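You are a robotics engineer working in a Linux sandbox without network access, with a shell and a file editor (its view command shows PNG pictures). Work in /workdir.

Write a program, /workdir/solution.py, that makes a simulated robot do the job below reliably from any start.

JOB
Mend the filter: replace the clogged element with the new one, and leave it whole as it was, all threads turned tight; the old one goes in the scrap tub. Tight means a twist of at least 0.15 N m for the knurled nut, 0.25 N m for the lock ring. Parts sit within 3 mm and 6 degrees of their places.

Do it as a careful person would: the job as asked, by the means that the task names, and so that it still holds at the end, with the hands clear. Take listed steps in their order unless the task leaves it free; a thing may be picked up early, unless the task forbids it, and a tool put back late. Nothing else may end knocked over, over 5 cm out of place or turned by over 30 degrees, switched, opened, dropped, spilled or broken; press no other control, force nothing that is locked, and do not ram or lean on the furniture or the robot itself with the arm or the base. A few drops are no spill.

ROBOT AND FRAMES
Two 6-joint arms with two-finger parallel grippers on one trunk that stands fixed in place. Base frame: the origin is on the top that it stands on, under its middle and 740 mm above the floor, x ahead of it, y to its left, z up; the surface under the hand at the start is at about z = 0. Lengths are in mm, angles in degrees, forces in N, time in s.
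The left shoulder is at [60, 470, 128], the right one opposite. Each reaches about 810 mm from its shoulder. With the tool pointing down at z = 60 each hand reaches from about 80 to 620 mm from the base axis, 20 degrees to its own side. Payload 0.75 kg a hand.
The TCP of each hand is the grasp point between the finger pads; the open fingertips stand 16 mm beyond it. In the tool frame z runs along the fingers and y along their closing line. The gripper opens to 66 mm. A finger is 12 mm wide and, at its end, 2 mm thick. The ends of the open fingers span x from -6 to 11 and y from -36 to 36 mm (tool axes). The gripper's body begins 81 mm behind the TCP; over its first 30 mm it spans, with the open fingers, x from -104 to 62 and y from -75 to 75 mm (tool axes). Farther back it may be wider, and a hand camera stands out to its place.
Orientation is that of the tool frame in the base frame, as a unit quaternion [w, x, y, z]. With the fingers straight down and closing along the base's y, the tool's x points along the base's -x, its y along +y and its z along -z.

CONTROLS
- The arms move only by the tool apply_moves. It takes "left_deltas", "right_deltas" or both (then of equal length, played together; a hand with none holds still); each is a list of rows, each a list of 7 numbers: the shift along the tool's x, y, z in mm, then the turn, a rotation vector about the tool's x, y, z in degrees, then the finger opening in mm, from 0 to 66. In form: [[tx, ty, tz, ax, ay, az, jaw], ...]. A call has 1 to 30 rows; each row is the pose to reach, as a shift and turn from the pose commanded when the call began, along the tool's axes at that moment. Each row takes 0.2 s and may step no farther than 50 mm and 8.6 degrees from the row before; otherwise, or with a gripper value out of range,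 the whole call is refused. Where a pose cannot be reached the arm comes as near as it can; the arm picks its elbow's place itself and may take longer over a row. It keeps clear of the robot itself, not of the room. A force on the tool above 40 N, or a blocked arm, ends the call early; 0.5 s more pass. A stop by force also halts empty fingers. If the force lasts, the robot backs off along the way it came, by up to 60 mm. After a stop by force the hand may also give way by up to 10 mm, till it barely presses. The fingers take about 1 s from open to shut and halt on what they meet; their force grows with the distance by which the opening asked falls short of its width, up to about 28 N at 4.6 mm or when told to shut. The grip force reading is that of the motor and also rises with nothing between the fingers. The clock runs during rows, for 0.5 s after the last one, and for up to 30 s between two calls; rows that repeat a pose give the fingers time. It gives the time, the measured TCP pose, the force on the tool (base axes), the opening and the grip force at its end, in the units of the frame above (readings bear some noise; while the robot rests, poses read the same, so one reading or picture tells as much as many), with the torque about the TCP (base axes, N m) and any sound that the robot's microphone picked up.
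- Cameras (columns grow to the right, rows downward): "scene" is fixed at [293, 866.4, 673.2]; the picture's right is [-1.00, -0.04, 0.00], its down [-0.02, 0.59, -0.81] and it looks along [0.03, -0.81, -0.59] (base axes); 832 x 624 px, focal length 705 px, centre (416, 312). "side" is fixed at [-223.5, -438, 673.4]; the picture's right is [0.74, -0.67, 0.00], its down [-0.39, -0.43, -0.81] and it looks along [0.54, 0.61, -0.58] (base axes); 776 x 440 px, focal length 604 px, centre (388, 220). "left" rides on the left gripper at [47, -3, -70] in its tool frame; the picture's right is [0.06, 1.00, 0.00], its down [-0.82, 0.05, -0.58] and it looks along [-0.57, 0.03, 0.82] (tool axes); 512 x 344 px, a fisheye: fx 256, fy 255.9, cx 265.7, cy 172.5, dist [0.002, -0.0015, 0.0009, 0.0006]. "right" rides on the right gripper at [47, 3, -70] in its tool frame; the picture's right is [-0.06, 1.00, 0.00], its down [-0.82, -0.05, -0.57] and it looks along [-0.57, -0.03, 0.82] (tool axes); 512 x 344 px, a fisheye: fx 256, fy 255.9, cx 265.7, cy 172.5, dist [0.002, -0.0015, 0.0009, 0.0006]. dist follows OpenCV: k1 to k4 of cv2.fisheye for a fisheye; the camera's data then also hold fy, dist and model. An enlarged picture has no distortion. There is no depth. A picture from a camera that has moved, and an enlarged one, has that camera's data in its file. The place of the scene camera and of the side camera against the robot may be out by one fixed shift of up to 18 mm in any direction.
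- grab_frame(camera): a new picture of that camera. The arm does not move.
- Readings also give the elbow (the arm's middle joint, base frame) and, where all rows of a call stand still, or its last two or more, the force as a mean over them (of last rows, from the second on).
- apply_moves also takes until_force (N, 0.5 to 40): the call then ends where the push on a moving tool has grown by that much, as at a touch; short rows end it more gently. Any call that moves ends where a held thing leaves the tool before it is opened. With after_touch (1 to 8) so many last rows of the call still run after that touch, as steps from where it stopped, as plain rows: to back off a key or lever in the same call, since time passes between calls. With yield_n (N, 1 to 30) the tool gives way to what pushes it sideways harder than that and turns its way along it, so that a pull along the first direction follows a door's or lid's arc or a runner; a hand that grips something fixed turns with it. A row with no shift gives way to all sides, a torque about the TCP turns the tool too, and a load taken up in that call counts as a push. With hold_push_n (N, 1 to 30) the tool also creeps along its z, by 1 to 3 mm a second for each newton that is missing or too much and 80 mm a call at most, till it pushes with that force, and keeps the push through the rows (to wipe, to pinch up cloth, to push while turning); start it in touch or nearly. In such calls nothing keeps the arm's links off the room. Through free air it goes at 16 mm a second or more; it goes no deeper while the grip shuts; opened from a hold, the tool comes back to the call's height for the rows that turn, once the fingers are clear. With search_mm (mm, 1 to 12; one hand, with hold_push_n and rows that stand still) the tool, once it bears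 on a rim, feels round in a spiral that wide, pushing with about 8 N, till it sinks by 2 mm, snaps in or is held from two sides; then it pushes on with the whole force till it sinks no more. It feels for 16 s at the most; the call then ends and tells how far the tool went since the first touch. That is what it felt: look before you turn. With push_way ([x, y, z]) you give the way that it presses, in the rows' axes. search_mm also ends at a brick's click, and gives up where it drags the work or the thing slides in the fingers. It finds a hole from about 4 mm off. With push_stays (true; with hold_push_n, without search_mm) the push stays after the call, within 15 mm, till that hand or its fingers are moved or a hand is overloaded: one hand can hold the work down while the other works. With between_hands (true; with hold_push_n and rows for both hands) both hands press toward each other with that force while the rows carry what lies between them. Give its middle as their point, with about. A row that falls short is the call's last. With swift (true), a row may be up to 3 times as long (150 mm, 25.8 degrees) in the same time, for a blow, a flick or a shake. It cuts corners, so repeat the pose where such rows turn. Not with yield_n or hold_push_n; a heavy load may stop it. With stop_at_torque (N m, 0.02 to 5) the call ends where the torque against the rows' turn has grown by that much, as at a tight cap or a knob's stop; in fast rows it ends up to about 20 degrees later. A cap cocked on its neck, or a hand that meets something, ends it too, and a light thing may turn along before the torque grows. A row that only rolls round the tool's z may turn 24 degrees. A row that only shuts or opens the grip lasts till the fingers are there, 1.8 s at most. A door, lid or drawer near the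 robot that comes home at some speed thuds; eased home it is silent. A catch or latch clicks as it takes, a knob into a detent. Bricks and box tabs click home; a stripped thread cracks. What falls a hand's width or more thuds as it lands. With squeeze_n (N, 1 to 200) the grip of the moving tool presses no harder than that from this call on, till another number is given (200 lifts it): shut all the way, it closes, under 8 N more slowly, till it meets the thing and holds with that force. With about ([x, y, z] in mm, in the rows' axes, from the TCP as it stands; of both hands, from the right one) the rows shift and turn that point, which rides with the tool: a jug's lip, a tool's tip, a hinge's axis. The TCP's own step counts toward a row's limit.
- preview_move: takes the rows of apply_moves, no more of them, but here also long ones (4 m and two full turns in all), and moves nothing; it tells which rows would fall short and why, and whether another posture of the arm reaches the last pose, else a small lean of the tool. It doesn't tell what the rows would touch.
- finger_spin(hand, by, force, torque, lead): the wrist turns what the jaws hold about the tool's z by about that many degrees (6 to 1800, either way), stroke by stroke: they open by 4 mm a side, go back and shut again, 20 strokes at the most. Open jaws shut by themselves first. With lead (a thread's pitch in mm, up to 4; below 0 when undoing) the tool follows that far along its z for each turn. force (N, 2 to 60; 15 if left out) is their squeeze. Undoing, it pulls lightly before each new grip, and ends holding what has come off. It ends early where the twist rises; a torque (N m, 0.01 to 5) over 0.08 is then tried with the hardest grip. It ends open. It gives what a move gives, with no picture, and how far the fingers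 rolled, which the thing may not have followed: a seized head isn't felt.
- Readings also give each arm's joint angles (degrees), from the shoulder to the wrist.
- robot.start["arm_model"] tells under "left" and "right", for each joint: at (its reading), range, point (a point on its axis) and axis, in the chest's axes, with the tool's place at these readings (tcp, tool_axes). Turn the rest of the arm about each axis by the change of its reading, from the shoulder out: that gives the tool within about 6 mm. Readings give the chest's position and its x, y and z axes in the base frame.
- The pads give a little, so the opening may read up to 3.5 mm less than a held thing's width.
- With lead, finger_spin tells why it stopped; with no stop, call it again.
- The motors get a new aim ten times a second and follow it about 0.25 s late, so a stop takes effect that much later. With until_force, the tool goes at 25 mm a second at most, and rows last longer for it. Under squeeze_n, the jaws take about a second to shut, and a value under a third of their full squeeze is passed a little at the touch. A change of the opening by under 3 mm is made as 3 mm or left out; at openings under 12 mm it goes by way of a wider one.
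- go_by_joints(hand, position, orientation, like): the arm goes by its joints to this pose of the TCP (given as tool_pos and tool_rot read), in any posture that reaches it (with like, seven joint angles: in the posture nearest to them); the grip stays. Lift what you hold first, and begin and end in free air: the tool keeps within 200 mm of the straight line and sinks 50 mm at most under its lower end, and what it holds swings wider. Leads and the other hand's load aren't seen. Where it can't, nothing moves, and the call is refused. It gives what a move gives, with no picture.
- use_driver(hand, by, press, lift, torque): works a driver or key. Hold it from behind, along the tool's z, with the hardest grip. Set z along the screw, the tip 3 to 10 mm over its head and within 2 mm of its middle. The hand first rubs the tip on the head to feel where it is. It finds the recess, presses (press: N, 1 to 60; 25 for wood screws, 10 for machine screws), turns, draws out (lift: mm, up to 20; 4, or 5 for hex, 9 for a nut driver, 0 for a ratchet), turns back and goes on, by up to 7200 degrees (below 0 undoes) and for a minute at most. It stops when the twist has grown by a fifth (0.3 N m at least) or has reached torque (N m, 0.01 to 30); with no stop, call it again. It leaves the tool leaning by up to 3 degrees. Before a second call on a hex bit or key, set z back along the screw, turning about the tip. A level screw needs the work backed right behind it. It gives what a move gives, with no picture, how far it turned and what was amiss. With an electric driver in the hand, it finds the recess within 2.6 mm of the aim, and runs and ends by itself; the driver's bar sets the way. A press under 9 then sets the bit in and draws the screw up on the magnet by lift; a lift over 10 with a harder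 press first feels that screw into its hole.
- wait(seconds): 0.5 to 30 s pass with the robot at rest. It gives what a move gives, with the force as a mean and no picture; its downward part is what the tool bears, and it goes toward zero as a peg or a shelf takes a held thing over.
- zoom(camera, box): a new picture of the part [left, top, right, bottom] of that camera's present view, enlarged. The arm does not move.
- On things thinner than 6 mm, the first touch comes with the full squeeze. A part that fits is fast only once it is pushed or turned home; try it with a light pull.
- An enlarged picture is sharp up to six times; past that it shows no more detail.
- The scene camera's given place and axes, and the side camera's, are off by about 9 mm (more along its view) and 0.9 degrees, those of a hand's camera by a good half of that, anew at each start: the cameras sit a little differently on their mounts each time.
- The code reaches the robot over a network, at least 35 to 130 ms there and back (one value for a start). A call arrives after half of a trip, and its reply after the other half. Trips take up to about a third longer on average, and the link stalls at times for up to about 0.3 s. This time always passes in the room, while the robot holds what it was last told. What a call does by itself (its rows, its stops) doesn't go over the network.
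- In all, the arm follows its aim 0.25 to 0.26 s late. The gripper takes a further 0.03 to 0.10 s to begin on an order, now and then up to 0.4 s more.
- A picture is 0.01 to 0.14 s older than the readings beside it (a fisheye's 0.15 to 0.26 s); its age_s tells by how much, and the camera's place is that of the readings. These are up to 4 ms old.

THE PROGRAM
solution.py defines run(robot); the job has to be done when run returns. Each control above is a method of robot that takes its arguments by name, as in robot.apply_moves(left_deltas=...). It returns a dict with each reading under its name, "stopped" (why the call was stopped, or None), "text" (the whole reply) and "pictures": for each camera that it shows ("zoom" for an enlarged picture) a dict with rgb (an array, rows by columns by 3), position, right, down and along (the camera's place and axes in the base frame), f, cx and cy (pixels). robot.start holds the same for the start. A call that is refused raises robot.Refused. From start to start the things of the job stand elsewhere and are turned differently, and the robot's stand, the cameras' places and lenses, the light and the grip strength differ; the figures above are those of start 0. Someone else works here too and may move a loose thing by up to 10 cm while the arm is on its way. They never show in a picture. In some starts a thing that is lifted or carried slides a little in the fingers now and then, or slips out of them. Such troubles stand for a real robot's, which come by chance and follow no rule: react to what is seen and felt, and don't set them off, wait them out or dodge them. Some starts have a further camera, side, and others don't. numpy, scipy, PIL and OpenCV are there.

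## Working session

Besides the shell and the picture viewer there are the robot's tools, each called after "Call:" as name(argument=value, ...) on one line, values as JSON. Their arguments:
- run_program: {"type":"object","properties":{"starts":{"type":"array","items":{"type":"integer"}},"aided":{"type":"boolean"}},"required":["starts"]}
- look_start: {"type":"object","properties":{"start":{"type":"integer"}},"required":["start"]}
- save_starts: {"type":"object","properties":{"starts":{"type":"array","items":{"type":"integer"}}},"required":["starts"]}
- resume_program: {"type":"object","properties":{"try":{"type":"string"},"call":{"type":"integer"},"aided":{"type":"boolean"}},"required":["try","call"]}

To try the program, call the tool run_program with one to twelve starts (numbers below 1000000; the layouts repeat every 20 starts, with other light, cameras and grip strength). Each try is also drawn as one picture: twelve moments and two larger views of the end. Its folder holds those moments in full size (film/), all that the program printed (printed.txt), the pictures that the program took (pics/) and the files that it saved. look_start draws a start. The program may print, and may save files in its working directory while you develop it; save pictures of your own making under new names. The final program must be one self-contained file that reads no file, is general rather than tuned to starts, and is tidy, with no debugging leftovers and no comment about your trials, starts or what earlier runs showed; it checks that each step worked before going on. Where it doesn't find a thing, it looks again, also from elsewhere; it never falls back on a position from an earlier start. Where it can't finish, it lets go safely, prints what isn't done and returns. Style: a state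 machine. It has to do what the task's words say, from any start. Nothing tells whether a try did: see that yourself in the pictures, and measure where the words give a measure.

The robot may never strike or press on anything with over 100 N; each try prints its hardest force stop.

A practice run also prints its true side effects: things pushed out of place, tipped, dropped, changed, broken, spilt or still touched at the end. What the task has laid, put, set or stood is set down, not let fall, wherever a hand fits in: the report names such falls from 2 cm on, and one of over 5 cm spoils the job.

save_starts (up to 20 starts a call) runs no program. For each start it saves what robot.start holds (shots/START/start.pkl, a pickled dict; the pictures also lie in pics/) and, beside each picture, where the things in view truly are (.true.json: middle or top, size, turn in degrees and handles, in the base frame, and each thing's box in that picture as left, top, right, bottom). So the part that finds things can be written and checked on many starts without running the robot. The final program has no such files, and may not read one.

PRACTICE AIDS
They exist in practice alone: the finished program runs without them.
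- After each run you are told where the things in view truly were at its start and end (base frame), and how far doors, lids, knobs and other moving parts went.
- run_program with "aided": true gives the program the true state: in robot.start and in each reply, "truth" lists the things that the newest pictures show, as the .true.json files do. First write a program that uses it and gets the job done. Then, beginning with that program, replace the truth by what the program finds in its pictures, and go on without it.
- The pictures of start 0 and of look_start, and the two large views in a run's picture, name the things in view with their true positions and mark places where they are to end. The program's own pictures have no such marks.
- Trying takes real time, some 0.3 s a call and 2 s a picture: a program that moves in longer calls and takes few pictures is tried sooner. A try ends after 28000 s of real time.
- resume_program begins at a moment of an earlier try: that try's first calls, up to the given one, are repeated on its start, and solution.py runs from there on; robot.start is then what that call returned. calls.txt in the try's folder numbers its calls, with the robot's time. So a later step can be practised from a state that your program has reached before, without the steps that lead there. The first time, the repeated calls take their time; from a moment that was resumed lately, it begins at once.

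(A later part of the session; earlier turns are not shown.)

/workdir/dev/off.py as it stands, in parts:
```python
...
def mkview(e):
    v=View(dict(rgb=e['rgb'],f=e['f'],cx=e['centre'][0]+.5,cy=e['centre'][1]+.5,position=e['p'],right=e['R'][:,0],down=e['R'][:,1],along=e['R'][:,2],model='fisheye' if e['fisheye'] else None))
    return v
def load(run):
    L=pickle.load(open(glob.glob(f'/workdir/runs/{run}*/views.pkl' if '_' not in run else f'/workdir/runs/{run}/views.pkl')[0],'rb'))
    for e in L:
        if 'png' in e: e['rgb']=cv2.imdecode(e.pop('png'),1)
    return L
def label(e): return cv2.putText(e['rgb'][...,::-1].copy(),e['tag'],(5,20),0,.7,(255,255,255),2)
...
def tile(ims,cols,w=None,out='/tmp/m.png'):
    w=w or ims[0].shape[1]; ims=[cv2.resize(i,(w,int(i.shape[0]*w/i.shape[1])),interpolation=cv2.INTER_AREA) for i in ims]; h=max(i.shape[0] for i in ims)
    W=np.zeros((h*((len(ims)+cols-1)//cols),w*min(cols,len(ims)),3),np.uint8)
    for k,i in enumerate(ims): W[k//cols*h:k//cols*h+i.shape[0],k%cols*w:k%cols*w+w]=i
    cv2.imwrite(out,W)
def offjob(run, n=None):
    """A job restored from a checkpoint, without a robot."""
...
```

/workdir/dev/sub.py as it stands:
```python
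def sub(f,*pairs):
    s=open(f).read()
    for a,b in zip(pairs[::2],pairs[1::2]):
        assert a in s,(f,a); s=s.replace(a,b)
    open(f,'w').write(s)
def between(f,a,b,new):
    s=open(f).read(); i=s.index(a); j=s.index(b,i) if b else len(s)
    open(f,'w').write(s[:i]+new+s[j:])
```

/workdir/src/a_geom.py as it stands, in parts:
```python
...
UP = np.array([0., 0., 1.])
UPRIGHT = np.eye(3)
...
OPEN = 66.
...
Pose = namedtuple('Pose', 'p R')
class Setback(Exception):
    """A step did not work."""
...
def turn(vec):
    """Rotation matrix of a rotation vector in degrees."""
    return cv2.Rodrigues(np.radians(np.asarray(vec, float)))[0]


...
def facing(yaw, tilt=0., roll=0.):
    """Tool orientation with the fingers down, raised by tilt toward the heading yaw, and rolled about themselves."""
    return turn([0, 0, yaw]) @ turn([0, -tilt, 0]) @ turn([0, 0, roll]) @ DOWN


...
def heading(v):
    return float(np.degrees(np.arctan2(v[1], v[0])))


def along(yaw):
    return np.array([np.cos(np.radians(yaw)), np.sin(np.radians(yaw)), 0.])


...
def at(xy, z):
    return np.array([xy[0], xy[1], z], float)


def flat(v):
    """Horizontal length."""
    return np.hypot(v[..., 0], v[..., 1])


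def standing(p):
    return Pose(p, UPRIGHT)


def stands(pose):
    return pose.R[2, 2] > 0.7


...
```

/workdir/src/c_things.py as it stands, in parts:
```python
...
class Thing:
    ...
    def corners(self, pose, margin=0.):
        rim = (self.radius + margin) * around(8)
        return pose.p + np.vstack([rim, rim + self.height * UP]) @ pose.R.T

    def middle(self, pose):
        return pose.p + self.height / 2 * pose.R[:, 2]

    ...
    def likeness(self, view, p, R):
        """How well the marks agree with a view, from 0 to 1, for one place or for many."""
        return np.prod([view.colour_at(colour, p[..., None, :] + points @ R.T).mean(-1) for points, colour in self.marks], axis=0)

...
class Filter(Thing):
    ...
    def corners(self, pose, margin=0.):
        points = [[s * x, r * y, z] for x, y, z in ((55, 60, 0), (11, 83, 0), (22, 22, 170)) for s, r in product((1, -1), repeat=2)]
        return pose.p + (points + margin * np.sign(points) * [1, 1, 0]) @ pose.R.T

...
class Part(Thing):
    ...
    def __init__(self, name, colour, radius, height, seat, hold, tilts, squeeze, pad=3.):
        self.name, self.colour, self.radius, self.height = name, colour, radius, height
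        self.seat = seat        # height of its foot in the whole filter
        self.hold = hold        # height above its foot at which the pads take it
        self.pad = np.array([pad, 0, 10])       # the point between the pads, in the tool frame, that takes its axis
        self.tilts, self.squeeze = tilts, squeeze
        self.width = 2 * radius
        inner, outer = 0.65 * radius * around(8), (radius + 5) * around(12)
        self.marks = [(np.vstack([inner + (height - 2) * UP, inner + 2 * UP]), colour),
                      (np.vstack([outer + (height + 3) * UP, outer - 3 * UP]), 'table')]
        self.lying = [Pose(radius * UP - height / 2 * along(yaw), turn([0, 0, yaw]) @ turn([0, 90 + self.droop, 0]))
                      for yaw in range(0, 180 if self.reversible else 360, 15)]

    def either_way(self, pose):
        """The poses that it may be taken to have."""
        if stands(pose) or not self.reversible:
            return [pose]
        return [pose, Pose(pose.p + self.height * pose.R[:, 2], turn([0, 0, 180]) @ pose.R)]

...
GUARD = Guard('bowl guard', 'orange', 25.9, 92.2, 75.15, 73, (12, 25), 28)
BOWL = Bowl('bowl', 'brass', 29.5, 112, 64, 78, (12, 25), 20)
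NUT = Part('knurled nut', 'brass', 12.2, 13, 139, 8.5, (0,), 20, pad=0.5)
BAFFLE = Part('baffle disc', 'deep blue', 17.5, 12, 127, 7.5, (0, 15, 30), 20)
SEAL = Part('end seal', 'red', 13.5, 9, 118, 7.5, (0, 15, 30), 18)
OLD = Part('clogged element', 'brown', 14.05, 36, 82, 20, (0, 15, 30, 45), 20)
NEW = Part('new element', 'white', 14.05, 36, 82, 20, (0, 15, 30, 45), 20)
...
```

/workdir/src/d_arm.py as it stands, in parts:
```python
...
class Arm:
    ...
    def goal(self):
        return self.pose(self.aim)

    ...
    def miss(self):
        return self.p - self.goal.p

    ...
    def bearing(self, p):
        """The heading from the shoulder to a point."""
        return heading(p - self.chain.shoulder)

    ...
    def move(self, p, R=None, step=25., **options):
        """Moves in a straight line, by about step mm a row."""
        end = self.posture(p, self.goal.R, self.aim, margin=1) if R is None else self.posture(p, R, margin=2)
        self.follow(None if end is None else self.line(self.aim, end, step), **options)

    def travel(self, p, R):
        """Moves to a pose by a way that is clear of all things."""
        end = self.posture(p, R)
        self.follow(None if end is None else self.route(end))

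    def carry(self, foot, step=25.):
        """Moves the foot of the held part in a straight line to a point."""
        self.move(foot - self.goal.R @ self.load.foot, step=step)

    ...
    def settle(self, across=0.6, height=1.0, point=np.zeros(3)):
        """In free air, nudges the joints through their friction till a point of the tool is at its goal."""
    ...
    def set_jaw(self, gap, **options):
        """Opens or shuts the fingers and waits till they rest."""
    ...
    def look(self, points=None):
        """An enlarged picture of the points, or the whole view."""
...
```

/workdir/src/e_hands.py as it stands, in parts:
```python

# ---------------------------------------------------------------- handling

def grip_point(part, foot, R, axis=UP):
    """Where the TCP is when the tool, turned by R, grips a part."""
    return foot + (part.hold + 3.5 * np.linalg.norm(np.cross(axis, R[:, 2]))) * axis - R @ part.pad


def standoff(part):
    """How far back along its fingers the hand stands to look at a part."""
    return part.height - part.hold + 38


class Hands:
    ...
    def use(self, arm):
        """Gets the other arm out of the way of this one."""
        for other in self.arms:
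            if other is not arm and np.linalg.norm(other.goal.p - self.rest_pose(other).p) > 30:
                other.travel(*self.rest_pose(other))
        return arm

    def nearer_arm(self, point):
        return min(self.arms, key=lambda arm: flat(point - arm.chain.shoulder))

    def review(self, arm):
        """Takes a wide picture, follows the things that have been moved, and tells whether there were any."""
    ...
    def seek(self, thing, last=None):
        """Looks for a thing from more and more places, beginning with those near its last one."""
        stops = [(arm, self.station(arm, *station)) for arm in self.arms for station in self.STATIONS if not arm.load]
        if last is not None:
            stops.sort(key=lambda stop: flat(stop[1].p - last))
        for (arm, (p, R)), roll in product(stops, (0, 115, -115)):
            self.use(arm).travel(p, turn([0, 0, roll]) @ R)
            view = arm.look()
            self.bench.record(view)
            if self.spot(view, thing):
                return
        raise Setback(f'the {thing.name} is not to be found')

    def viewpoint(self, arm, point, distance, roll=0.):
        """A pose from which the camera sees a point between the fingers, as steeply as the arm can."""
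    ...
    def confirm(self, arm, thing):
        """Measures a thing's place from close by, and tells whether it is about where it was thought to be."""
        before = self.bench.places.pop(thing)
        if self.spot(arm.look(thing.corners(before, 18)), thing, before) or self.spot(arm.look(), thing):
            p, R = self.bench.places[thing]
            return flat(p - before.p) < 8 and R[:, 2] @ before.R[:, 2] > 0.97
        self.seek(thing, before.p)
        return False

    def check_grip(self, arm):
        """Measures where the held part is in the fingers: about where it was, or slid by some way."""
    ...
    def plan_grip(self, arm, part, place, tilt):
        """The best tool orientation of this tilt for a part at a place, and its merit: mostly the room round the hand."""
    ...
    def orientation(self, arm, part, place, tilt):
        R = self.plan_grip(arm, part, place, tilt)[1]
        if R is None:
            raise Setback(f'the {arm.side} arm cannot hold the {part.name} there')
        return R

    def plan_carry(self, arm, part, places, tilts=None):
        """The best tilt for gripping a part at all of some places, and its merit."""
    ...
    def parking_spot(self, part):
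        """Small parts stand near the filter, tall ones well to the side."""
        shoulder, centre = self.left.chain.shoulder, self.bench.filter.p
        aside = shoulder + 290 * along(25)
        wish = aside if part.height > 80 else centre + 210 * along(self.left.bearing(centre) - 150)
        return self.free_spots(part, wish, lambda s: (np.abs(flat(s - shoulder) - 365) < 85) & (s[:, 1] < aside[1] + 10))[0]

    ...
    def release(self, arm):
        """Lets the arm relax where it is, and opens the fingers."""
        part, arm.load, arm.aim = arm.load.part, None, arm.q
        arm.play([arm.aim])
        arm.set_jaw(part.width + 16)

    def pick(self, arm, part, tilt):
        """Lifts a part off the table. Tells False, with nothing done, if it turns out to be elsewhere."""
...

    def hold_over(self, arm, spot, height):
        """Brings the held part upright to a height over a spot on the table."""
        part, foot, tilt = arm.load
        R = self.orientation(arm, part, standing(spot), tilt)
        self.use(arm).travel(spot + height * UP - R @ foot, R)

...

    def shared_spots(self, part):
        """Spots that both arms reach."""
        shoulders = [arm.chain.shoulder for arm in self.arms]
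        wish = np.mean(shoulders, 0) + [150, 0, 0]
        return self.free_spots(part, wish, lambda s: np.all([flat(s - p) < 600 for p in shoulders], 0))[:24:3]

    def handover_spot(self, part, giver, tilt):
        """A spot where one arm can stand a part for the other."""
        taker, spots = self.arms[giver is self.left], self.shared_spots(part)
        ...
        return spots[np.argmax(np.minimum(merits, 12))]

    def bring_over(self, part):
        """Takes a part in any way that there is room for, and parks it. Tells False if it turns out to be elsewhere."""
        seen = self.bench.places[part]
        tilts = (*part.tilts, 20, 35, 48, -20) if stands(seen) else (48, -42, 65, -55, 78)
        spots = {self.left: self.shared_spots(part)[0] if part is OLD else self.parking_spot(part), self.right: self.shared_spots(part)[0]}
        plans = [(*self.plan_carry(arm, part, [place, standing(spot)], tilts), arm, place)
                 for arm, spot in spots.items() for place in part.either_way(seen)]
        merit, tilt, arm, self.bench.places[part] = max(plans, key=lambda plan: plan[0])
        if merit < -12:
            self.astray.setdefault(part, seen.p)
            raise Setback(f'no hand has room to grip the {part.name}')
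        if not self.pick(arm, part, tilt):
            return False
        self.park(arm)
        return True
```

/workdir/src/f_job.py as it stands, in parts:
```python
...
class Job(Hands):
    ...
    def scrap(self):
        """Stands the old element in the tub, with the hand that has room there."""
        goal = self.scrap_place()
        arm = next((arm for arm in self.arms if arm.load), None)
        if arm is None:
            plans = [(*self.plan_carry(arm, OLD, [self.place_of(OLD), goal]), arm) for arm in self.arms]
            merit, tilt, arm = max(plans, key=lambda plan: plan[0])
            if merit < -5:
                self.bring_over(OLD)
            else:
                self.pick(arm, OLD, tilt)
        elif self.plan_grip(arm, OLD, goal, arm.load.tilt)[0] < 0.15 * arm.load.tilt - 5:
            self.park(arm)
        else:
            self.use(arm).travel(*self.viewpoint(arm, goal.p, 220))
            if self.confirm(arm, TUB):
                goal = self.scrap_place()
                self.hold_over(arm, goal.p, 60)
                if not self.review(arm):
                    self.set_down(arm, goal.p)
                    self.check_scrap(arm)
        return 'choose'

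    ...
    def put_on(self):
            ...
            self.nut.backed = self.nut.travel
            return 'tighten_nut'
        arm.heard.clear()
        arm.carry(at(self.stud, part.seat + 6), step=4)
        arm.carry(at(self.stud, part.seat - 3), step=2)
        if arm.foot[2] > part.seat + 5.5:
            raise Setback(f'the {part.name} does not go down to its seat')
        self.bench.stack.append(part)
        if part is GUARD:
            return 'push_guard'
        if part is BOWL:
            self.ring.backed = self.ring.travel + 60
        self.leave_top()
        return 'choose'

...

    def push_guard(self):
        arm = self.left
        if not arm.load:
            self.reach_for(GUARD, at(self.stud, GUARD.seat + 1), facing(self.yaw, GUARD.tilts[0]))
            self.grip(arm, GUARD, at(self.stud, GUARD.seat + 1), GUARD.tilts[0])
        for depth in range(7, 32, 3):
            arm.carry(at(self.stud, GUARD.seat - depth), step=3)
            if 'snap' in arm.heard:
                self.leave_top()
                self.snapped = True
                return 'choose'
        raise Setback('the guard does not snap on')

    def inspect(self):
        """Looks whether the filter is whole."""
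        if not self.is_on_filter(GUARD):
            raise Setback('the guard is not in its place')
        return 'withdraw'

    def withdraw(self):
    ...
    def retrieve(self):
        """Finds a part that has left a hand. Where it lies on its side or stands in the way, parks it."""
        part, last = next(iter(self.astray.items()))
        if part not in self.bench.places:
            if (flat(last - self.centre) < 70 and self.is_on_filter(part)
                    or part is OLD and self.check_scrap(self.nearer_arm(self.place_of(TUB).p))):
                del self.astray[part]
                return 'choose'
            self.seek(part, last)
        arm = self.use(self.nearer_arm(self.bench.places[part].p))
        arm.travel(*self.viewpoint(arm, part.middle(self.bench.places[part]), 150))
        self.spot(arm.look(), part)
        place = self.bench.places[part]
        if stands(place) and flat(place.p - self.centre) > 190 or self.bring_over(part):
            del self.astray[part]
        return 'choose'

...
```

```bash
cd /workdir; for s in 39 48 46; do echo == $s; sed -n '/DROP [bc]/,$p' runs/032_start$s/log.txt | grep "locate\|plan\|STATE\|SEEK\|DROP" | head -14 | cut -c1-220; done; echo == 53;  sed -n '/DROP baf/,$p' runs/032_start53/log.txt | grep "locate\|plan\|STATE\|SEEK\|DROP" | head -24 | cut -c1-200; echo == 9; grep -n "" runs/032_start9/log.txt | sed -n '/CHECKPOINT put_on.*bowl.\]/,$p' | grep -v "File\|\^\|truth.*age [0-9]*\]$" | tail -48 | cut -c1-170
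```

```text
== 39
  527 DROP bowl off from [  6.  42. 184.] -> [-54. 156.] z-6.0 tilt 87 age 0
  530 STATE recover
  538 STATE put_aside
  539 STATE retrieve
  544   SEEK bowl
  637   locate bowl v48 p=[ 651.36 -257.63   29.49] n=45 share=0.82 miss=0.75 x=[-4.96 -0.78 -0.01 -0.   -0.   -5.06] [truth [266.0, 206.0] z-6.0 yaw -38.0 tilt 87 age 0]
  644   plan left bowl [(array([ 651., -258.]), np.False_), (array([345., 450.]), np.True_)] -inf None
  644   plan right bowl [(array([ 651., -258.]), np.False_), (array([150.,  90.]), np.True_)] -inf None
  647 STATE recover
  653 STATE put_aside
  654 STATE retrieve
  656   plan left bowl [(array([ 651., -258.]), np.False_), (array([345., 450.]), np.True_)] -inf None
  656   plan right bowl [(array([ 651., -258.]), np.False_), (array([150.,  90.]), np.True_)] -inf None
  660 STATE recover
== 48
  560 DROP bowl off from [ 19. 203. 113.] -> [184. 102.] z-14.0 tilt 94 age 0
  562 STATE recover
  571 STATE put_aside
  572 STATE retrieve
  572   SEEK bowl
  625   locate bowl v43 p=[470.37 198.91  29.48] n=96 share=0.66 miss=0.48 x=[  8.29   7.23  -0.02   0.     0.   -13.54] [truth [504.0, 152.0] z-14.0 yaw 17.0 tilt 94 age 0]
  632   locate bowl v44 p=[241.6  -95.49  29.37] n=81 share=0.62 miss=0.97 x=[ 4.82 -6.41 -0.13 -0.    0.    8.65] [truth [504.0, 152.0] z-14.0 yaw 17.0 tilt 94 age 0]
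  632   plan left bowl [(array([242., -95.]), np.False_), (array([345., 450.]), np.True_)] -28.8 48
  632   plan right bowl [(array([242., -95.]), np.False_), (array([135.,  75.]), np.True_)] -inf None
  635 STATE recover
  642 STATE put_aside
  643 STATE retrieve
  653   locate bowl v47 p=[488.47 214.99  29.81] n=102 share=0.61 miss=0.82 x=[ 4.86  0.38  0.31  0.    0.   -2.23] [truth [504.0, 152.0] z-14.0 yaw 17.0 tilt 94 age 0]
  653   plan left bowl [(array([488., 215.]), np.False_), (array([345., 450.]), np.True_)] -inf None
== 46
  932 DROP clogged element on from [-39. -44. 172.] -> [ -21. -172.] z-5.0 tilt 90 age 0
  935 STATE recover
  944 STATE put_aside
  945 STATE retrieve
  961   locate scrap tub v66 p=[ 350.52 -181.21    0.  ] n=65 share=0.81 miss=0.12 x=[ 0.14  4.86  0.    0.   -0.   -0.16] [truth [350.0, -180.0] z0.0 yaw -90.0 tilt 0 age 0]
  962   SEEK clogged element
  971   locate clogged element v68 p=[286.9  -36.72  14.05] n=106 share=1.00 miss=0.16 x=[ 1.93 -1.15 -0.    0.   -0.   -0.09] [truth [299.0, -22.0] z-5.0 yaw -31.0 tilt 90 age 0]
  982   locate clogged element v69 p=[290.89 -39.62  14.06] n=106 share=1.00 miss=0.18 x=[-2.05 -0.06  0.01 -0.    0.   -0.21] [truth [299.0, -22.0] z-5.0 yaw -31.0 tilt 90 age 0]
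  982   plan left clogged element [(array([291., -40.]), np.False_), (array([210.,   0.]), np.True_)] -15.5 -42
  982   plan left clogged element [(array([309.,  -9.]), np.False_), (array([210.,   0.]), np.True_)] -inf None
  982   plan right clogged element [(array([291., -40.]), np.False_), (array([210.,   0.]), np.True_)] -inf None
  982   plan right clogged element [(array([309.,  -9.]), np.False_), (array([210.,   0.]), np.True_)] -inf None
  987 STATE recover
  993 STATE put_aside
== 53
 1094 DROP baffle disc on from [-89.  39. 133.] -> [-132.   24.] z-3.0 tilt 27 age 0
 1096 STATE recover
 1104 STATE put_aside
 1105 STATE retrieve
 1105   SEEK baffle disc
 1116   locate baffle disc v93 p=[137.73 175.87  -0.02] n=68 share=0.83 miss=0.20 x=[-2.27  3.87 -0.02  0.   -0.   -0.  ] [truth [138.0, 174.0] z-3.0 yaw -104.0 tilt 27 age 0]
 1124   locate baffle disc v94 p=[137.43 171.79   0.09] n=62 share=0.76 miss=0.47 x=[-0.57  3.79  0.09 -0.    0.   -0.  ] [truth [138.0, 174.0] z-3.0 yaw -104.0 tilt 27 age 0]
 1124   plan left baffle disc [(array([137., 172.]), np.True_), (array([ 45., 180.]), np.True_)] 15.5 20
 1124   plan right baffle disc [(array([137., 172.]), np.True_), (array([210.,   0.]), np.True_)] 5.9 20
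 1132   locate baffle disc None [truth [138.0, 174.0] z-3.0 yaw -104.0 tilt 27 age 0]
 1133   SEEK baffle disc
 1145   locate baffle disc v98 p=[137.38 176.08   0.01] n=68 share=0.83 miss=0.20 x=[-0.62  4.08  0.01  0.   -0.   -0.  ] [truth [138.0, 174.0] z-3.0 yaw -104.0 tilt 27 age 0]
 1146 STATE retrieve
 1154   locate baffle disc v99 p=[137.27 172.11   0.11] n=68 share=0.83 miss=0.49 x=[-0.73  4.11  0.11 -0.    0.   -0.  ] [truth [138.0, 174.0] z-3.0 yaw -104.0 tilt 27 age 0]
 1154   plan left baffle disc [(array([137., 172.]), np.True_), (array([ 45., 180.]), np.True_)] 15.5 20
 1154   plan right baffle disc [(array([137., 172.]), np.True_), (array([210.,   0.]), np.True_)] 5.7 20
 1162   locate baffle disc None [truth [138.0, 174.0] z-3.0 yaw -104.0 tilt 27 age 0]
 1163   SEEK baffle disc
 1175   locate baffle disc v103 p=[137.19 175.55   0.01] n=68 share=0.83 miss=0.18 x=[-0.81  3.55  0.01  0.   -0.   -0.  ] [truth [138.0, 174.0] z-3.0 yaw -104.0 tilt 27 age 0]
 1176 STATE retrieve
 1183   locate baffle disc v104 p=[137.38 171.8    0.1 ] n=64 share=0.78 miss=0.44 x=[-0.62  3.8   0.1  -0.    0.   -0.  ] [truth [138.0, 174.0] z-3.0 yaw -104.0 tilt 27 age 0]
 1183   plan left baffle disc [(array([137., 172.]), np.True_), (array([ 45., 180.]), np.True_)] 15.5 20
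 1183   plan right baffle disc [(array([137., 172.]), np.True_), (array([210.,   0.]), np.True_)] 5.9 20
 1191   locate baffle disc None [truth [138.0, 174.0] z-3.0 yaw -104.0 tilt 27 age 0]
== 9
528: 1708 CHECKPOINT put_on call 1035 ['bowl']
529: 1708     scrap tub [ 309.81 -185.05]
530: 1708 STATE put_on
532: 1717     carry [268.79 136.55 170.  ] miss [-0.9  -1.8   0.06] F [ 1.  -2.7  0.4]
533: 1724    slow settle 7s [ 0.06 -0.04 -0.24] bias [-0.04  0.02 -0.15  0.14  0.08 -0.03]
534: 1726     carry [268.79 136.55 154.  ] miss [ 0.16 -0.77  1.6 ] F [ 1.4 -2.3  2.7]
535: 1731     carry [268.79 136.55  81.15] miss [ 1.05 -0.71 -0.98] F [ 2.2 -0.2 -0.1]
536: 1733     carry [268.79 136.55  72.15] miss [ 1.17 -0.65  4.03] F [-1.2  1.2  4.9]
537: 1733 STATE push_guard
538: 1734     carry [268.79 136.55  68.15] miss [ 1.57 -1.45  8.04] F [-1.8  4.3  5.6]
539: 1736     carry [268.79 136.55  65.15] miss [ 1.83 -1.61 10.74] F [-3.1  4.8 10.9]
540: 1737     carry [268.79 136.55  62.15] miss [ 2.84 -2.91 12.1 ] F [-2.8  5.2 11.9]
541: 1738     carry [268.79 136.55  59.15] miss [ 3.23 -3.98 13.52] F [-3.6  6.1 11.7]
542: 1739     carry [268.79 136.55  56.15] miss [ 4.16 -4.85 14.14] F [-3.3  3.2 13.2]
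543: 1740     carry [268.79 136.55  53.15] miss [ 4.87 -6.07 14.44] F [-2.9  3.9 11.9]
544: 1742     carry [268.79 136.55  50.15] miss [ 5.01 -5.96 15.89] F [-2.3  1.4 15.6]
545: 1743     carry [268.79 136.55  47.15] miss [ 5.09 -6.59 15.7 ] F [-1.1  2.5 14.6]
546: 1744     carry [268.79 136.55  44.15] miss [ 5.59 -6.89 15.78] F [-0.2  2.4 12.8]
547: 1744 Traceback (most recent call last):
549:    try: return f(job)
552:    raise Setback('the guard does not snap on')
553:<run_path>.Setback: the guard does not snap on
554:
555: 1744   left         p=[271.79 133.49 143.53] dp=[ 3.45 -3.74 15.66] dR=[-2.16 -1.45  0.22] q6=-1.8 F=[-0.2  2.4 12.8] M=[-0.14 -0.02  0.  ] gap=50.6 foot=[274.37 129
556: 1745   right        p=[ 290.61 -408.21  311.76] dp=[-1.21 -0.42  1.76] dR=[ 0.09 -0.39  0.08] q6=-3.5 F=[-0.1 -0.2  1.1] M=[0.01 0.02 0.05] gap=66.0 
569:
570: 1746 STATE recover
571: 1748   release      p=[271.76 133.48 143.5 ] dp=[ 3.42 -3.75 15.62] dR=[-2.   -1.41  0.21] q6=-1.8 F=[-1.8  2.1 12.4] M=[-0.09  0.02  0.04] gap=50.6 foot=[274.27 129
572: 1757 CHECKPOINT put_aside call 1071 ['bowl guard']
573: 1757     scrap tub [ 309.81 -185.05]
574: 1757 STATE put_aside
575: 1757 STATE push_guard
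576: 1769   gripped      p=[269.77 136.22 160.07] dp=[ 0.53  0.4  -0.21] dR=[0.01 0.02 0.11] q6=-2.0 F=[ 0.5 -0.3  1.3] M=[ 0.06  0.04 -0.05] gap=50.6 foot=[268.79 136.55
577: 1771     carry [268.79 136.55  68.15] miss [ 0.69 -1.15  7.52] F [-2.7  4.4  8.4]
578: 1772     carry [268.79 136.55  65.15] miss [ 1.18 -1.9   9.94] F [-1.3  3.8 11.9]
579: 1773     carry [268.79 136.55  62.15] miss [ 1.95 -2.64 11.86] F [-3.8  4.  11.5]
580: 1774     carry [268.79 136.55  59.15] miss [ 2.42 -3.74 12.91] F [-3.7  6.1 12. ]
581: 1776     carry [268.79 136.55  56.15] miss [ 3.02 -4.48 14.27] F [-2.2  3.1 15.5]
582: 1777     carry [268.79 136.55  53.15] miss [ 3.06 -4.32 17.13] F [-5.3  7.2 16.4]
583: 1778    NOTE 1086 heard: snap
584: 1778     carry [268.79 136.55  50.15] miss [ 3.38 -5.4  14.58] F [-3.4  4.5 13.1]
585: 1778   release      p=[271.56 133.31 148.62] dp=[ 1.83 -2.92 14.55] dR=[-1.69 -1.06  0.  ] q6=-2.1 F=[-3.4  4.5 13.1] M=[-0.04 -0.11  0.05] gap=50.1 foot=[272.17 131
586: 1784 CHECKPOINT inspect call 1090 ['bowl guard']
587: 1784     scrap tub [ 309.81 -185.05]
588: 1784 STATE inspect
590: 1790 CHECKPOINT withdraw call 1095 ['bowl guard']
591: 1790     scrap tub [ 309.81 -185.05]
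592: 1790 STATE withdraw
```

```bash
cd /workdir && for f in runs/028_*/log.txt runs/030_*/log.txt runs/032_*/log.txt; do grep -B1 -A1 "heard: snap" $f | tail -3 | grep carry | awk -v f=$f '{printf "%s ", $0} END {if (NR) print f}' | sed 's/carry//g; s/  */ /g' | cut -c1-200; done; grep -h "gripped" runs/032_start9/log.txt | head -3
```

```text
 1630 [316.26 148.1 62.15] miss [ 2.45 -1.79 13.67] F [-5.4 5.4 12. ] 1632 [316.26 148.1 59.15] miss [ 2.25 -1.39 15.97] F [-4.5 5.2 14.4] runs/028_start21/log.txt
 1750 [336.7 56.41 59.15] miss [ 1.96 -2.69 16.79] F [-3.2 6. 10.5] 1751 [336.7 56.41 56.15] miss [ 1.67 -2.17 18.86] F [-7. 11.5 12.6] runs/028_start22/log.txt
 1506 [265.96 105.15 59.15] miss [ 0.69 -1.89 16.95] F [-4.4 6.2 16.7] 1507 [265.96 105.15 56.15] miss [ 0.64 -1.96 19.02] F [-6.8 10.2 22.2] runs/028_start23/log.txt
 1703 [329.08 55.3 56.15] miss [ 2.2 -3.15 19.95] F [-3. 3.5 11.3] 1705 [329.08 55.3 53.15] miss [ 1.7 -2.89 21.75] F [-6. 8.7 12.4] runs/028_start24/log.txt
 1534 [278.72 146.02 65.15] miss [ 2.37 -2.37 10.57] F [-2.6 4.1 12.4] 1535 [278.72 146.02 62.15] miss [ 2.34 -2.15 12.92] F [-3.3 7.3 10.2] runs/028_start25/log.txt
 1629 [318. 149.58 62.15] miss [ 3.19 -2.8 13.43] F [-4.6 4.2 13.2] 1630 [318. 149.58 59.15] miss [ 2.72 -2.51 15.63] F [-4.6 4.7 11.8] runs/028_start26/log.txt
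 1532 [272.97 144.79 65.15] miss [ 2.11 -2.13 10.8 ] F [-2.8 4.6 10.8] 1533 [272.97 144.79 62.15] miss [ 2.01 -2.05 12.82] F [-2.9 5.7 14.4] runs/028_start27/log.txt
 1743 [309.43 45.47 56.15] miss [ 1.39 -2.6 19.99] F [-4.7 8.8 11.3] 1744 [309.43 45.47 53.15] miss [ 1.16 -3.04 21.95] F [-4.8 9.7 14.8] runs/028_start28/log.txt
 1602 [272.73 150.44 65.15] miss [ 1.47 -3.29 10.77] F [-2.3 3.7 10.4] 1604 [272.73 150.44 62.15] miss [ 1.3 -2.46 12.96] F [-3.6 5.8 12. ] runs/028_start33/log.txt
 1609 [323.98 151.63 65.15] miss [ 1.97 -2.4 10.69] F [-2.9 4.4 7.5] 1610 [323.98 151.63 62.15] miss [ 1.9 -2.09 12.69] F [-3.7 5.4 12.3] runs/028_start35/log.txt
 1591 [325.87 151.45 59.15] miss [ 3.1 -3.85 14.16] F [-3.8 4.6 12.9] 1592 [325.87 151.45 56.15] miss [ 2.86 -4.27 15.29] F [-2.3 3.5 13.2] runs/028_start36/log.txt
 1619 [312.36 148.24 62.15] miss [ 2.6 -2.39 13.23] F [-5.7 8. 11.9] 1620 [312.36 148.24 59.15] miss [ 2.72 -2.77 14.41] F [-5.6 5.3 14.2] runs/030_start30/log.txt
 1550 [329.59 148.81 62.15] miss [ 2.9 -2.16 13.63] F [-1.6 2.3 10.8] 1551 [329.59 148.81 59.15] miss [ 2.5 -1.97 15.52] F [-3.1 3.4 13.8] runs/030_start31/log.txt
 1486 [268.82 99.87 62.15] miss [ 1.62 -2.66 13.94] F [-3.1 3.6 11.5] 1487 [268.82 99.87 59.15] miss [ 1.47 -2.61 15.83] F [-3.4 5.5 12.1] runs/030_start32/log.txt
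 1568 [274.61 101.1 65.15] miss [ 1.61 -2.24 10.84] F [-1.4 4.6 12.2] 1569 [274.61 101.1 62.15] miss [ 1.44 -2.04 12.96] F [-3.7 6.4 11.7] runs/030_start34/log.txt
 1543 [327.32 147.51 59.15] miss [ 3.33 -3.91 15.17] F [-2.5 2.5 13.5] 1545 [327.32 147.51 56.15] miss [ 2.79 -3.96 16.88] F [-3.7 5. 13.6] runs/030_start37/log.txt
 1648 [314.96 147.3 65.15] miss [ 2.89 -2.31 10.84] F [-2.4 2.8 9.6] 1649 [314.96 147.3 62.15] miss [ 2.9 -2.05 12.74] F [-3.7 4.4 10.6] runs/030_start40/log.txt
 1516 [319.41 150.92 62.15] miss [ 2.42 -2.09 13.4 ] F [-4.9 6.9 13.3] 1517 [319.41 150.92 59.15] miss [ 2.46 -1.9 15.59] F [-6.5 7.6 14.4] runs/030_start41/log.txt
 1530 [272.73 110.7 59.15] miss [ 2.81 -4.87 16.27] F [-1.9 2.6 13.6] 1532 [272.73 110.7 56.15] miss [ 2.78 -4.57 18.07] F [-2.9 7. 14.1] runs/030_start43/log.txt
 1756 [265.22 133.61 65.15] miss [ 2.84 -3.3 10.69] F [-0.3 2.8 7.7] 1758 [265.22 133.61 62.15] miss [ 3.06 -3.2 12.63] F [-1.2 4.5 10.8] runs/032_start29/log.txt
 1645 [269.3 93.76 59.15] miss [ 1.62 -2.11 16.69] F [-2.6 3.9 13.6] 1646 [269.3 93.76 56.15] miss [ 1.56 -2.29 18.81] F [-5.9 10.1 18.4] runs/032_start38/log.txt
 1719 [336.87 56.57 56.15] miss [ 2.28 -3.02 19.59] F [-1.9 4.3 15. ] 1720 [336.87 56.57 53.15] miss [ 2.02 -3.26 21.65] F [-4.4 11.1 14.3] runs/032_start42/log.txt
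 1688 [318.55 49.23 59.15] miss [ 1.75 -3.15 16.96] F [-1.9 2.9 11.6] 1689 [318.55 49.23 56.15] miss [ 1.5 -3.28 18.97] F [-5.3 7.8 12.2] runs/032_start44/log.txt
 1610 [276.3 145.32 65.15] miss [ 2.06 -2.36 10.79] F [-1.6 4.7 10.5] 1611 [276.3 145.32 62.15] miss [ 2.25 -2. 12.91] F [-3.7 8.1 13.9] runs/032_start45/log.txt
 1719 [279.42 148.84 65.15] miss [ 2.4 -2.73 10.4 ] F [-0.2 2.6 10.2] 1720 [279.42 148.84 62.15] miss [ 2.42 -2.91 12.57] F [-4.6 5.9 10.5] runs/032_start47/log.txt
 1672 [327.82 154.82 53.15] miss [ 4.17 -4.94 15.66] F [-3.5 3.2 11.8] 1673 [327.82 154.82 50.15] miss [ 4.23 -4.85 17.06] F [-2.7 2.9 13.5] runs/032_start55/log.txt
 1777 [268.79 136.55 53.15] miss [ 3.06 -4.32 17.13] F [-5.3 7.2 16.4] 1778 [268.79 136.55 50.15] miss [ 3.38 -5.4 14.58] F [-3.4 4.5 13.1] runs/032_start9/log.txt
  229   gripped      p=[269.42 136.75 159.16] dp=[ 0.57  0.86 -0.12] dR=[ 0.32 -0.14  0.05] q6=-1.8 F=[ 1.3 -0.2  0.5] M=[ 0.03  0.06 -0.07] gap=50.4 foot=[268.39 136.61  75.15]
  498   gripped      p=[268.81 136.27 152.85] dp=[-0.03  0.39 -0.29] dR=[ 0.31  0.47 -0.1 ] q6=-2.3 F=[ 1.6  0.8 -0.3] M=[ 0.03  0.03 -0.07] gap=42.6 foot=[268.39 136.61  64.  ]
  547   gripped      p=[268.32 137.7  157.31] dp=[ 0.38  0.86 -0.19] dR=[0.14 0.32 0.1 ] q6=-152.1 F=[-0.6  1.7 -0.7] M=[-0.06  0.03  0.02] gap=22.8 foot=[268.39 136.61 139.  ]
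```

```bash
cd /workdir && cat > /tmp/a4.py <<'EOF'
exec(open('/workdir/dev/off.py').read())
ims=[]
for run,ids in (('032_start39',(36,37,38,39,40,41)),('032_start48',(37,38,43,44,46,47))):
    L=load(run)
    for i in ids: ims.append(label(L[i]))
tile(ims,3,w=512)
EOF
python3 /tmp/a4.py
```

```text
(no output)
```

View /tmp/m.png

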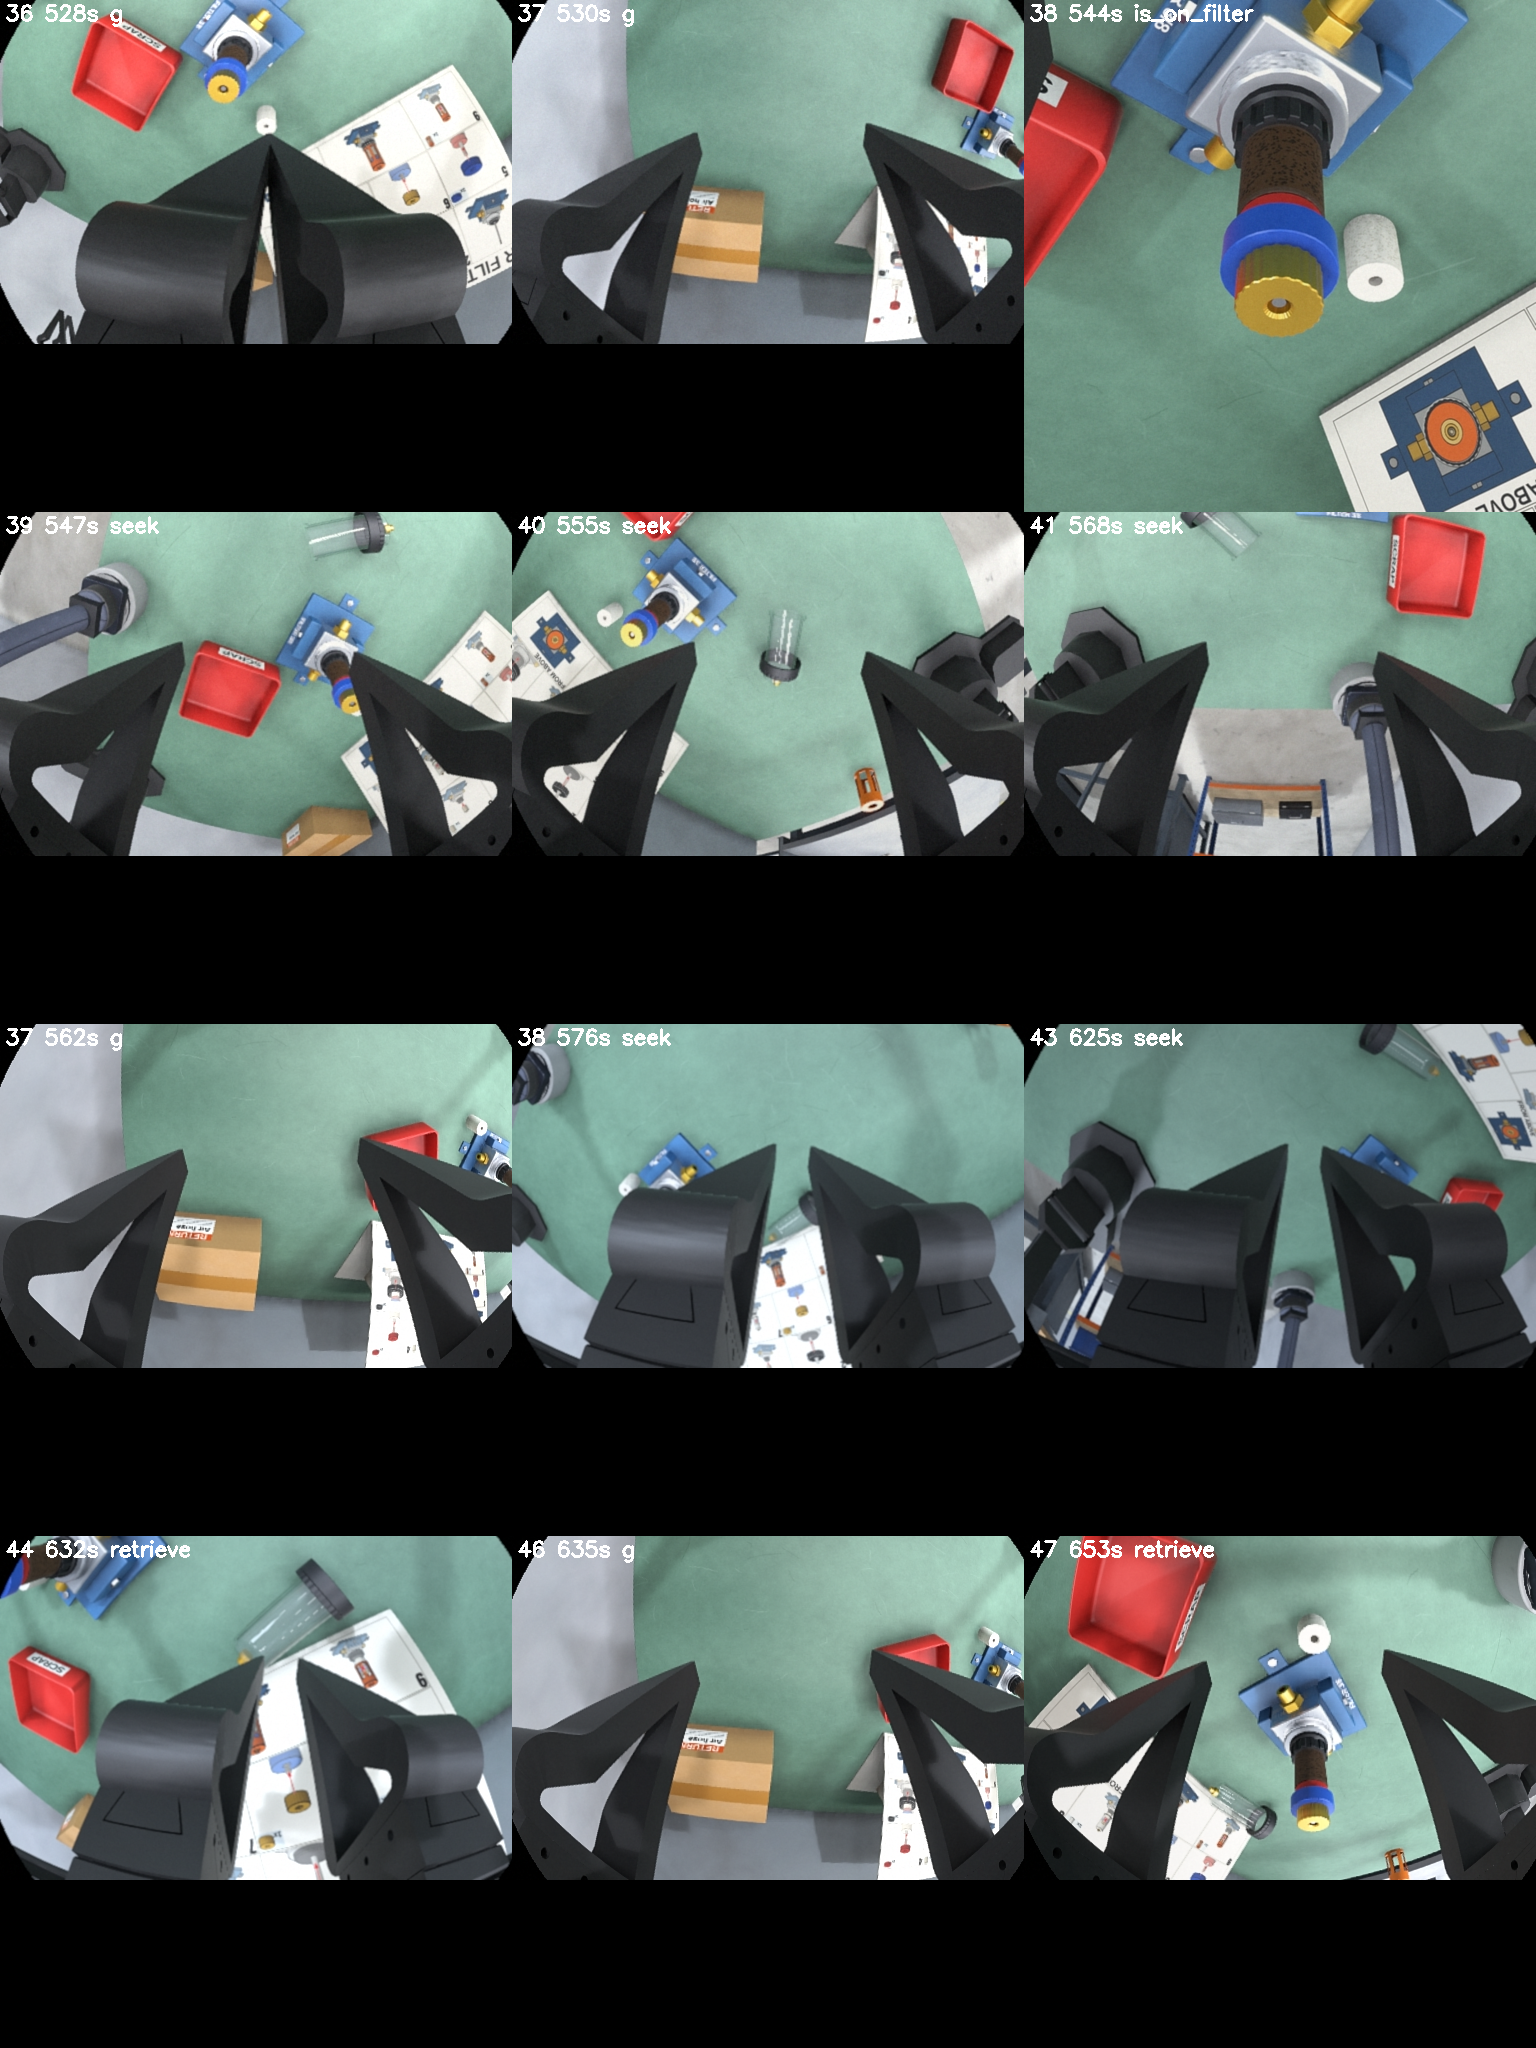

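```bash
cd /workdir && cp -r src bak/src_032 && cat > /tmp/ed2.py <<'EOF'
exec(open('/workdir/dev/sub.py').read())
sub('src/c_things.py', '''        self.lying = [Pose(radius * UP - height / 2 * along(yaw), turn([0, 0, yaw]) @ turn([0, 90 + self.droop, 0]))
                      for yaw in range(0, 180 if self.reversible else 360, 15)]
''', '''        self.lying = [self.lying_at(np.zeros(3), yaw) for yaw in range(0, 180 if self.reversible else 360, 15)]

    def lying_at(self, spot, yaw):
        """Its pose when it lies on a spot, with its top toward a heading."""
        return Pose(spot + self.radius * UP - self.height / 2 * along(yaw), turn([0, 0, yaw]) @ turn([0, 90 + self.droop, 0]))
''')
sub('src/e_hands.py', '''def grip_point(part''', '''ACROSS = 90     # the tilt with which a lying part is moved as it lies


def grip_point(part''',
'''# ---------------------------------------------------------------- handling

ACROSS''', '''# ---------------------------------------------------------------- handling

ACROSS''',
'''            self.use(arm).travel(p, turn([0, 0, roll]) @ R)
''', '''            self.use(arm).travel(p, turn([0, 0, roll]) @ R)
            arm.set_jaw(OPEN)
''',
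'''        if self.spot(arm.look(thing.corners(before, 18)), thing, before) or self.spot(arm.look(), thing):
            p, R = self.bench.places[thing]
            return flat(p - before.p) < 8 and R[:, 2] @ before.R[:, 2] > 0.97
        self.seek(thing, before.p)
        return False
''', '''        view = arm.look(thing.corners(before, 18))
        if self.spot(view, thing, before) or self.spot(arm.look(), thing):
            p, R = self.bench.places[thing]
            return flat(p - before.p) < 8 and R[:, 2] @ before.R[:, 2] > 0.97
        if thing.likeness(view, *before) > 0.5:     # it is there, but its outline is off: it leans on something
            self.bench.places[thing] = before
            return True
        self.seek(thing, before.p)
        return False
''')
between('src/e_hands.py', "    def hold_over(self", "    def shared_spots(self", '''    def hold_over(self, arm, place, height):
        """Brings the held part to a height over a place on the table."""
        part, foot, tilt = arm.load
        R = self.orientation(arm, part, place, tilt)
        self.use(arm).travel(place.p + height * UP - R @ foot, R)

    def set_down(self, arm, place):
        """Lowers the held part onto a place right under it, lets go and draws back."""
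        part, level = arm.load.part, place.p[2]
        self.check_grip(arm)
        arm.carry(place.p + 4 * UP, step=6)
        for depth in (4, 7, 10, 13):
            arm.carry(place.p - depth * UP, step=2)
            if arm.force[2] > 5 or arm.miss[2] > 1.5 and arm.foot[2] < level + 4:
                break
        if arm.foot[2] > level + 9:
            raise Setback(f'the {part.name} does not come down on the table')
        self.bench.places[part] = Pose(at(arm.foot, level), place.R)
        self.release(arm)
        arm.move(arm.p - standoff(part) * arm.R[:, 2], step=8)

    def park(self, arm):
        """Puts the held part where the hand that needs it next gets at it well."""
        part, _, tilt = arm.load
        for _ in range(3):
            if tilt == ACROSS:
                spot = self.first_spot(part, arm)
                place = part.lying_at(spot, arm.bearing(spot) + 180)
            else:
                place = standing(self.parking_spot(part) if arm is self.left and part is not OLD else self.handover_spot(part, arm, tilt))
            self.hold_over(arm, place, 25)
            if not self.review(arm):
                break
        self.set_down(arm, place)
        self.confirm(arm, part)

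''')
between('src/e_hands.py', "    def bring_over(self", None, '''    def first_spot(self, part, arm):
        """About where an arm would park a part."""
        return self.parking_spot(part) if arm is self.left and part is not OLD else self.shared_spots(part)[0]

    def bring_over(self, part):
        """Takes a part in any way that there is room for, and parks it. Tells whether it stands parked now."""
        seen, plans = self.bench.places[part], []
        tilts = (*part.tilts, 20, 35, 48, -20) if stands(seen) else (48, -42, 65, -55, 78)
        for arm, place in product(self.arms, part.either_way(seen)):
            plans.append((*self.plan_carry(arm, part, [place, standing(self.first_spot(part, arm))], tilts), arm, place))
            if not stands(seen):
                plans.append((min(self.plan_grip(arm, part, place, ACROSS)[0], -5), ACROSS, arm, place))
        merit, tilt, arm, self.bench.places[part] = max(plans, key=lambda plan: plan[0])
        if merit < -12:
            self.astray.setdefault(part, seen.p)
            raise Setback(f'no hand has room to grip the {part.name}')
        if not self.pick(arm, part, tilt):
            return False
        self.park(arm)
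        return tilt != ACROSS
''')
sub('src/f_job.py', "self.hold_over(arm, goal.p, 60)", "self.hold_over(arm, goal, 60)", "self.set_down(arm, goal.p)", "self.set_down(arm, goal)",
'''        arm = self.use(self.nearer_arm(self.bench.places[part].p))
        arm.travel(*self.viewpoint(arm, part.middle(self.bench.places[part]), 150))
''', '''        arm = self.use(self.nearer_arm(self.bench.places[part].p))
        arm.travel(*self.viewpoint(arm, part.middle(self.bench.places[part]), 150))
        arm.set_jaw(OPEN)
''',
'''        if part is GUARD:
            return 'push_guard'
        if part is BOWL:''', '''        if part is BOWL:''')
between('src/f_job.py', "    def push_guard(self)", "    def inspect(self)", '''    def push_guard(self):
        """Presses on the guard's lid with the fingertips, ever harder, till it is heard to snap home."""
        arm, R = self.use(self.left), facing(self.yaw)
        touch = at(self.stud, GUARD.seat + GUARD.height) - R @ [2.5, 0, 16]
        arm.travel(touch + 30 * UP, R)
        arm.set_jaw(32)
        arm.move(touch + 8 * UP, step=6)
        arm.settle(1, 2)
        for depth in range(3, 36, 3):
            arm.move(touch - depth * UP, step=3)
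            self.snapped = 'snap' in arm.heard
            if self.snapped or arm.force[2] > 30:
                break
        arm.move(touch + 30 * UP, step=6)
        if not self.snapped:
            raise Setback('the guard does not snap on')
        return 'choose'

''')
EOF
python3 /tmp/ed2.py; cat > /tmp/a5.py <<'EOF'
exec(open('/workdir/dev/off.py').read())
import re
L=load('032_start53'); job=offjob('032_start53')
print(job.bench.places[BAFFLE].p)
for i in (95,100): print(L[i]['tag'], BAFFLE.likeness(mkview(L[i]), np.array([137.3,172,0.1]), UPRIGHT))
for run,part in (('032_start46',OLD),):
    job=offjob(run); seen=job.bench.places[part]
    for arm,place in product(job.arms, part.either_way(seen)): print(arm.side, job.plan_grip(arm,part,place,ACROSS)[0])
    for arm in job.arms:
        spot=job.first_spot(part,arm); pl=part.lying_at(spot, arm.bearing(spot)+180); print(arm.side, spot, job.plan_grip(arm,part,pl,ACROSS)[0], job.plan_carry(arm,part,[pl,standing(spot)],(48,-42,65,-55,78)))
for part in (GUARD,BOWL,NUT,SEAL,BAFFLE,NEW):
    job=offjob('032_start46'); job.bench.places.pop(part,None)
    for arm in job.arms:
        spot=job.first_spot(part,arm); pl=part.lying_at(spot, arm.bearing(spot)+180); print(part.name, arm.side, spot, job.plan_grip(arm,part,pl,ACROSS)[0], job.plan_carry(arm,part,[pl,standing(spot)],(48,-42,65,-55,78)))
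EOF
python3 /tmp/a5.py; grep "CHECKPOINT" runs/032_start46/log.txt | tail -12 | head -4;  grep "CHECKPOINT" runs/032_start53/log.txt | grep retrieve | sed -n 3,4p; grep CHECKPOINT runs/032_start9/log.txt | tail -5
```

```text
[137.76 176.45   0.05]
95 1132s confirm 0.546875
100 1162s confirm 0.546875
left 20
left 20
right 20
right -inf
left [210.   0.   0.] -inf (-inf, None)
right [210.   0.   0.] -inf (-inf, None)
bowl guard left [315. 600.   0.] -inf (-inf, None)
bowl guard right [180.  15.   0.] -inf (-inf, None)
bowl left [405. 465.   0.] -inf (-inf, None)
bowl right [180.  15.   0.] -inf (-inf, None)
knurled nut left [165. 135.   0.] -inf (-inf, None)
knurled nut right [210.   0.   0.] -inf (-inf, None)
end seal left [ 60. 150.   0.] -inf (-inf, None)
end seal right [210.   0.   0.] -inf (-inf, None)
baffle disc left [120. 195.   0.] -inf (-inf, None)
baffle disc right [210.   0.   0.] -inf (-inf, None)
new element left [165. 135.   0.] -inf (-inf, None)
new element right [210.   0.   0.] -inf (-inf, None)
  945 CHECKPOINT retrieve call 545 []
  993 CHECKPOINT put_aside call 575 []
  994 CHECKPOINT retrieve call 576 []
 1008 CHECKPOINT put_aside call 589 []
 1105 CHECKPOINT retrieve call 670 ['end seal']
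 1146 CHECKPOINT retrieve call 692 ['end seal']
 1689 CHECKPOINT put_on call 1022 ['bowl']
 1708 CHECKPOINT put_on call 1035 ['bowl']
 1757 CHECKPOINT put_aside call 1071 ['bowl guard']
 1784 CHECKPOINT inspect call 1090 ['bowl guard']
 1790 CHECKPOINT withdraw call 1095 ['bowl guard']
```

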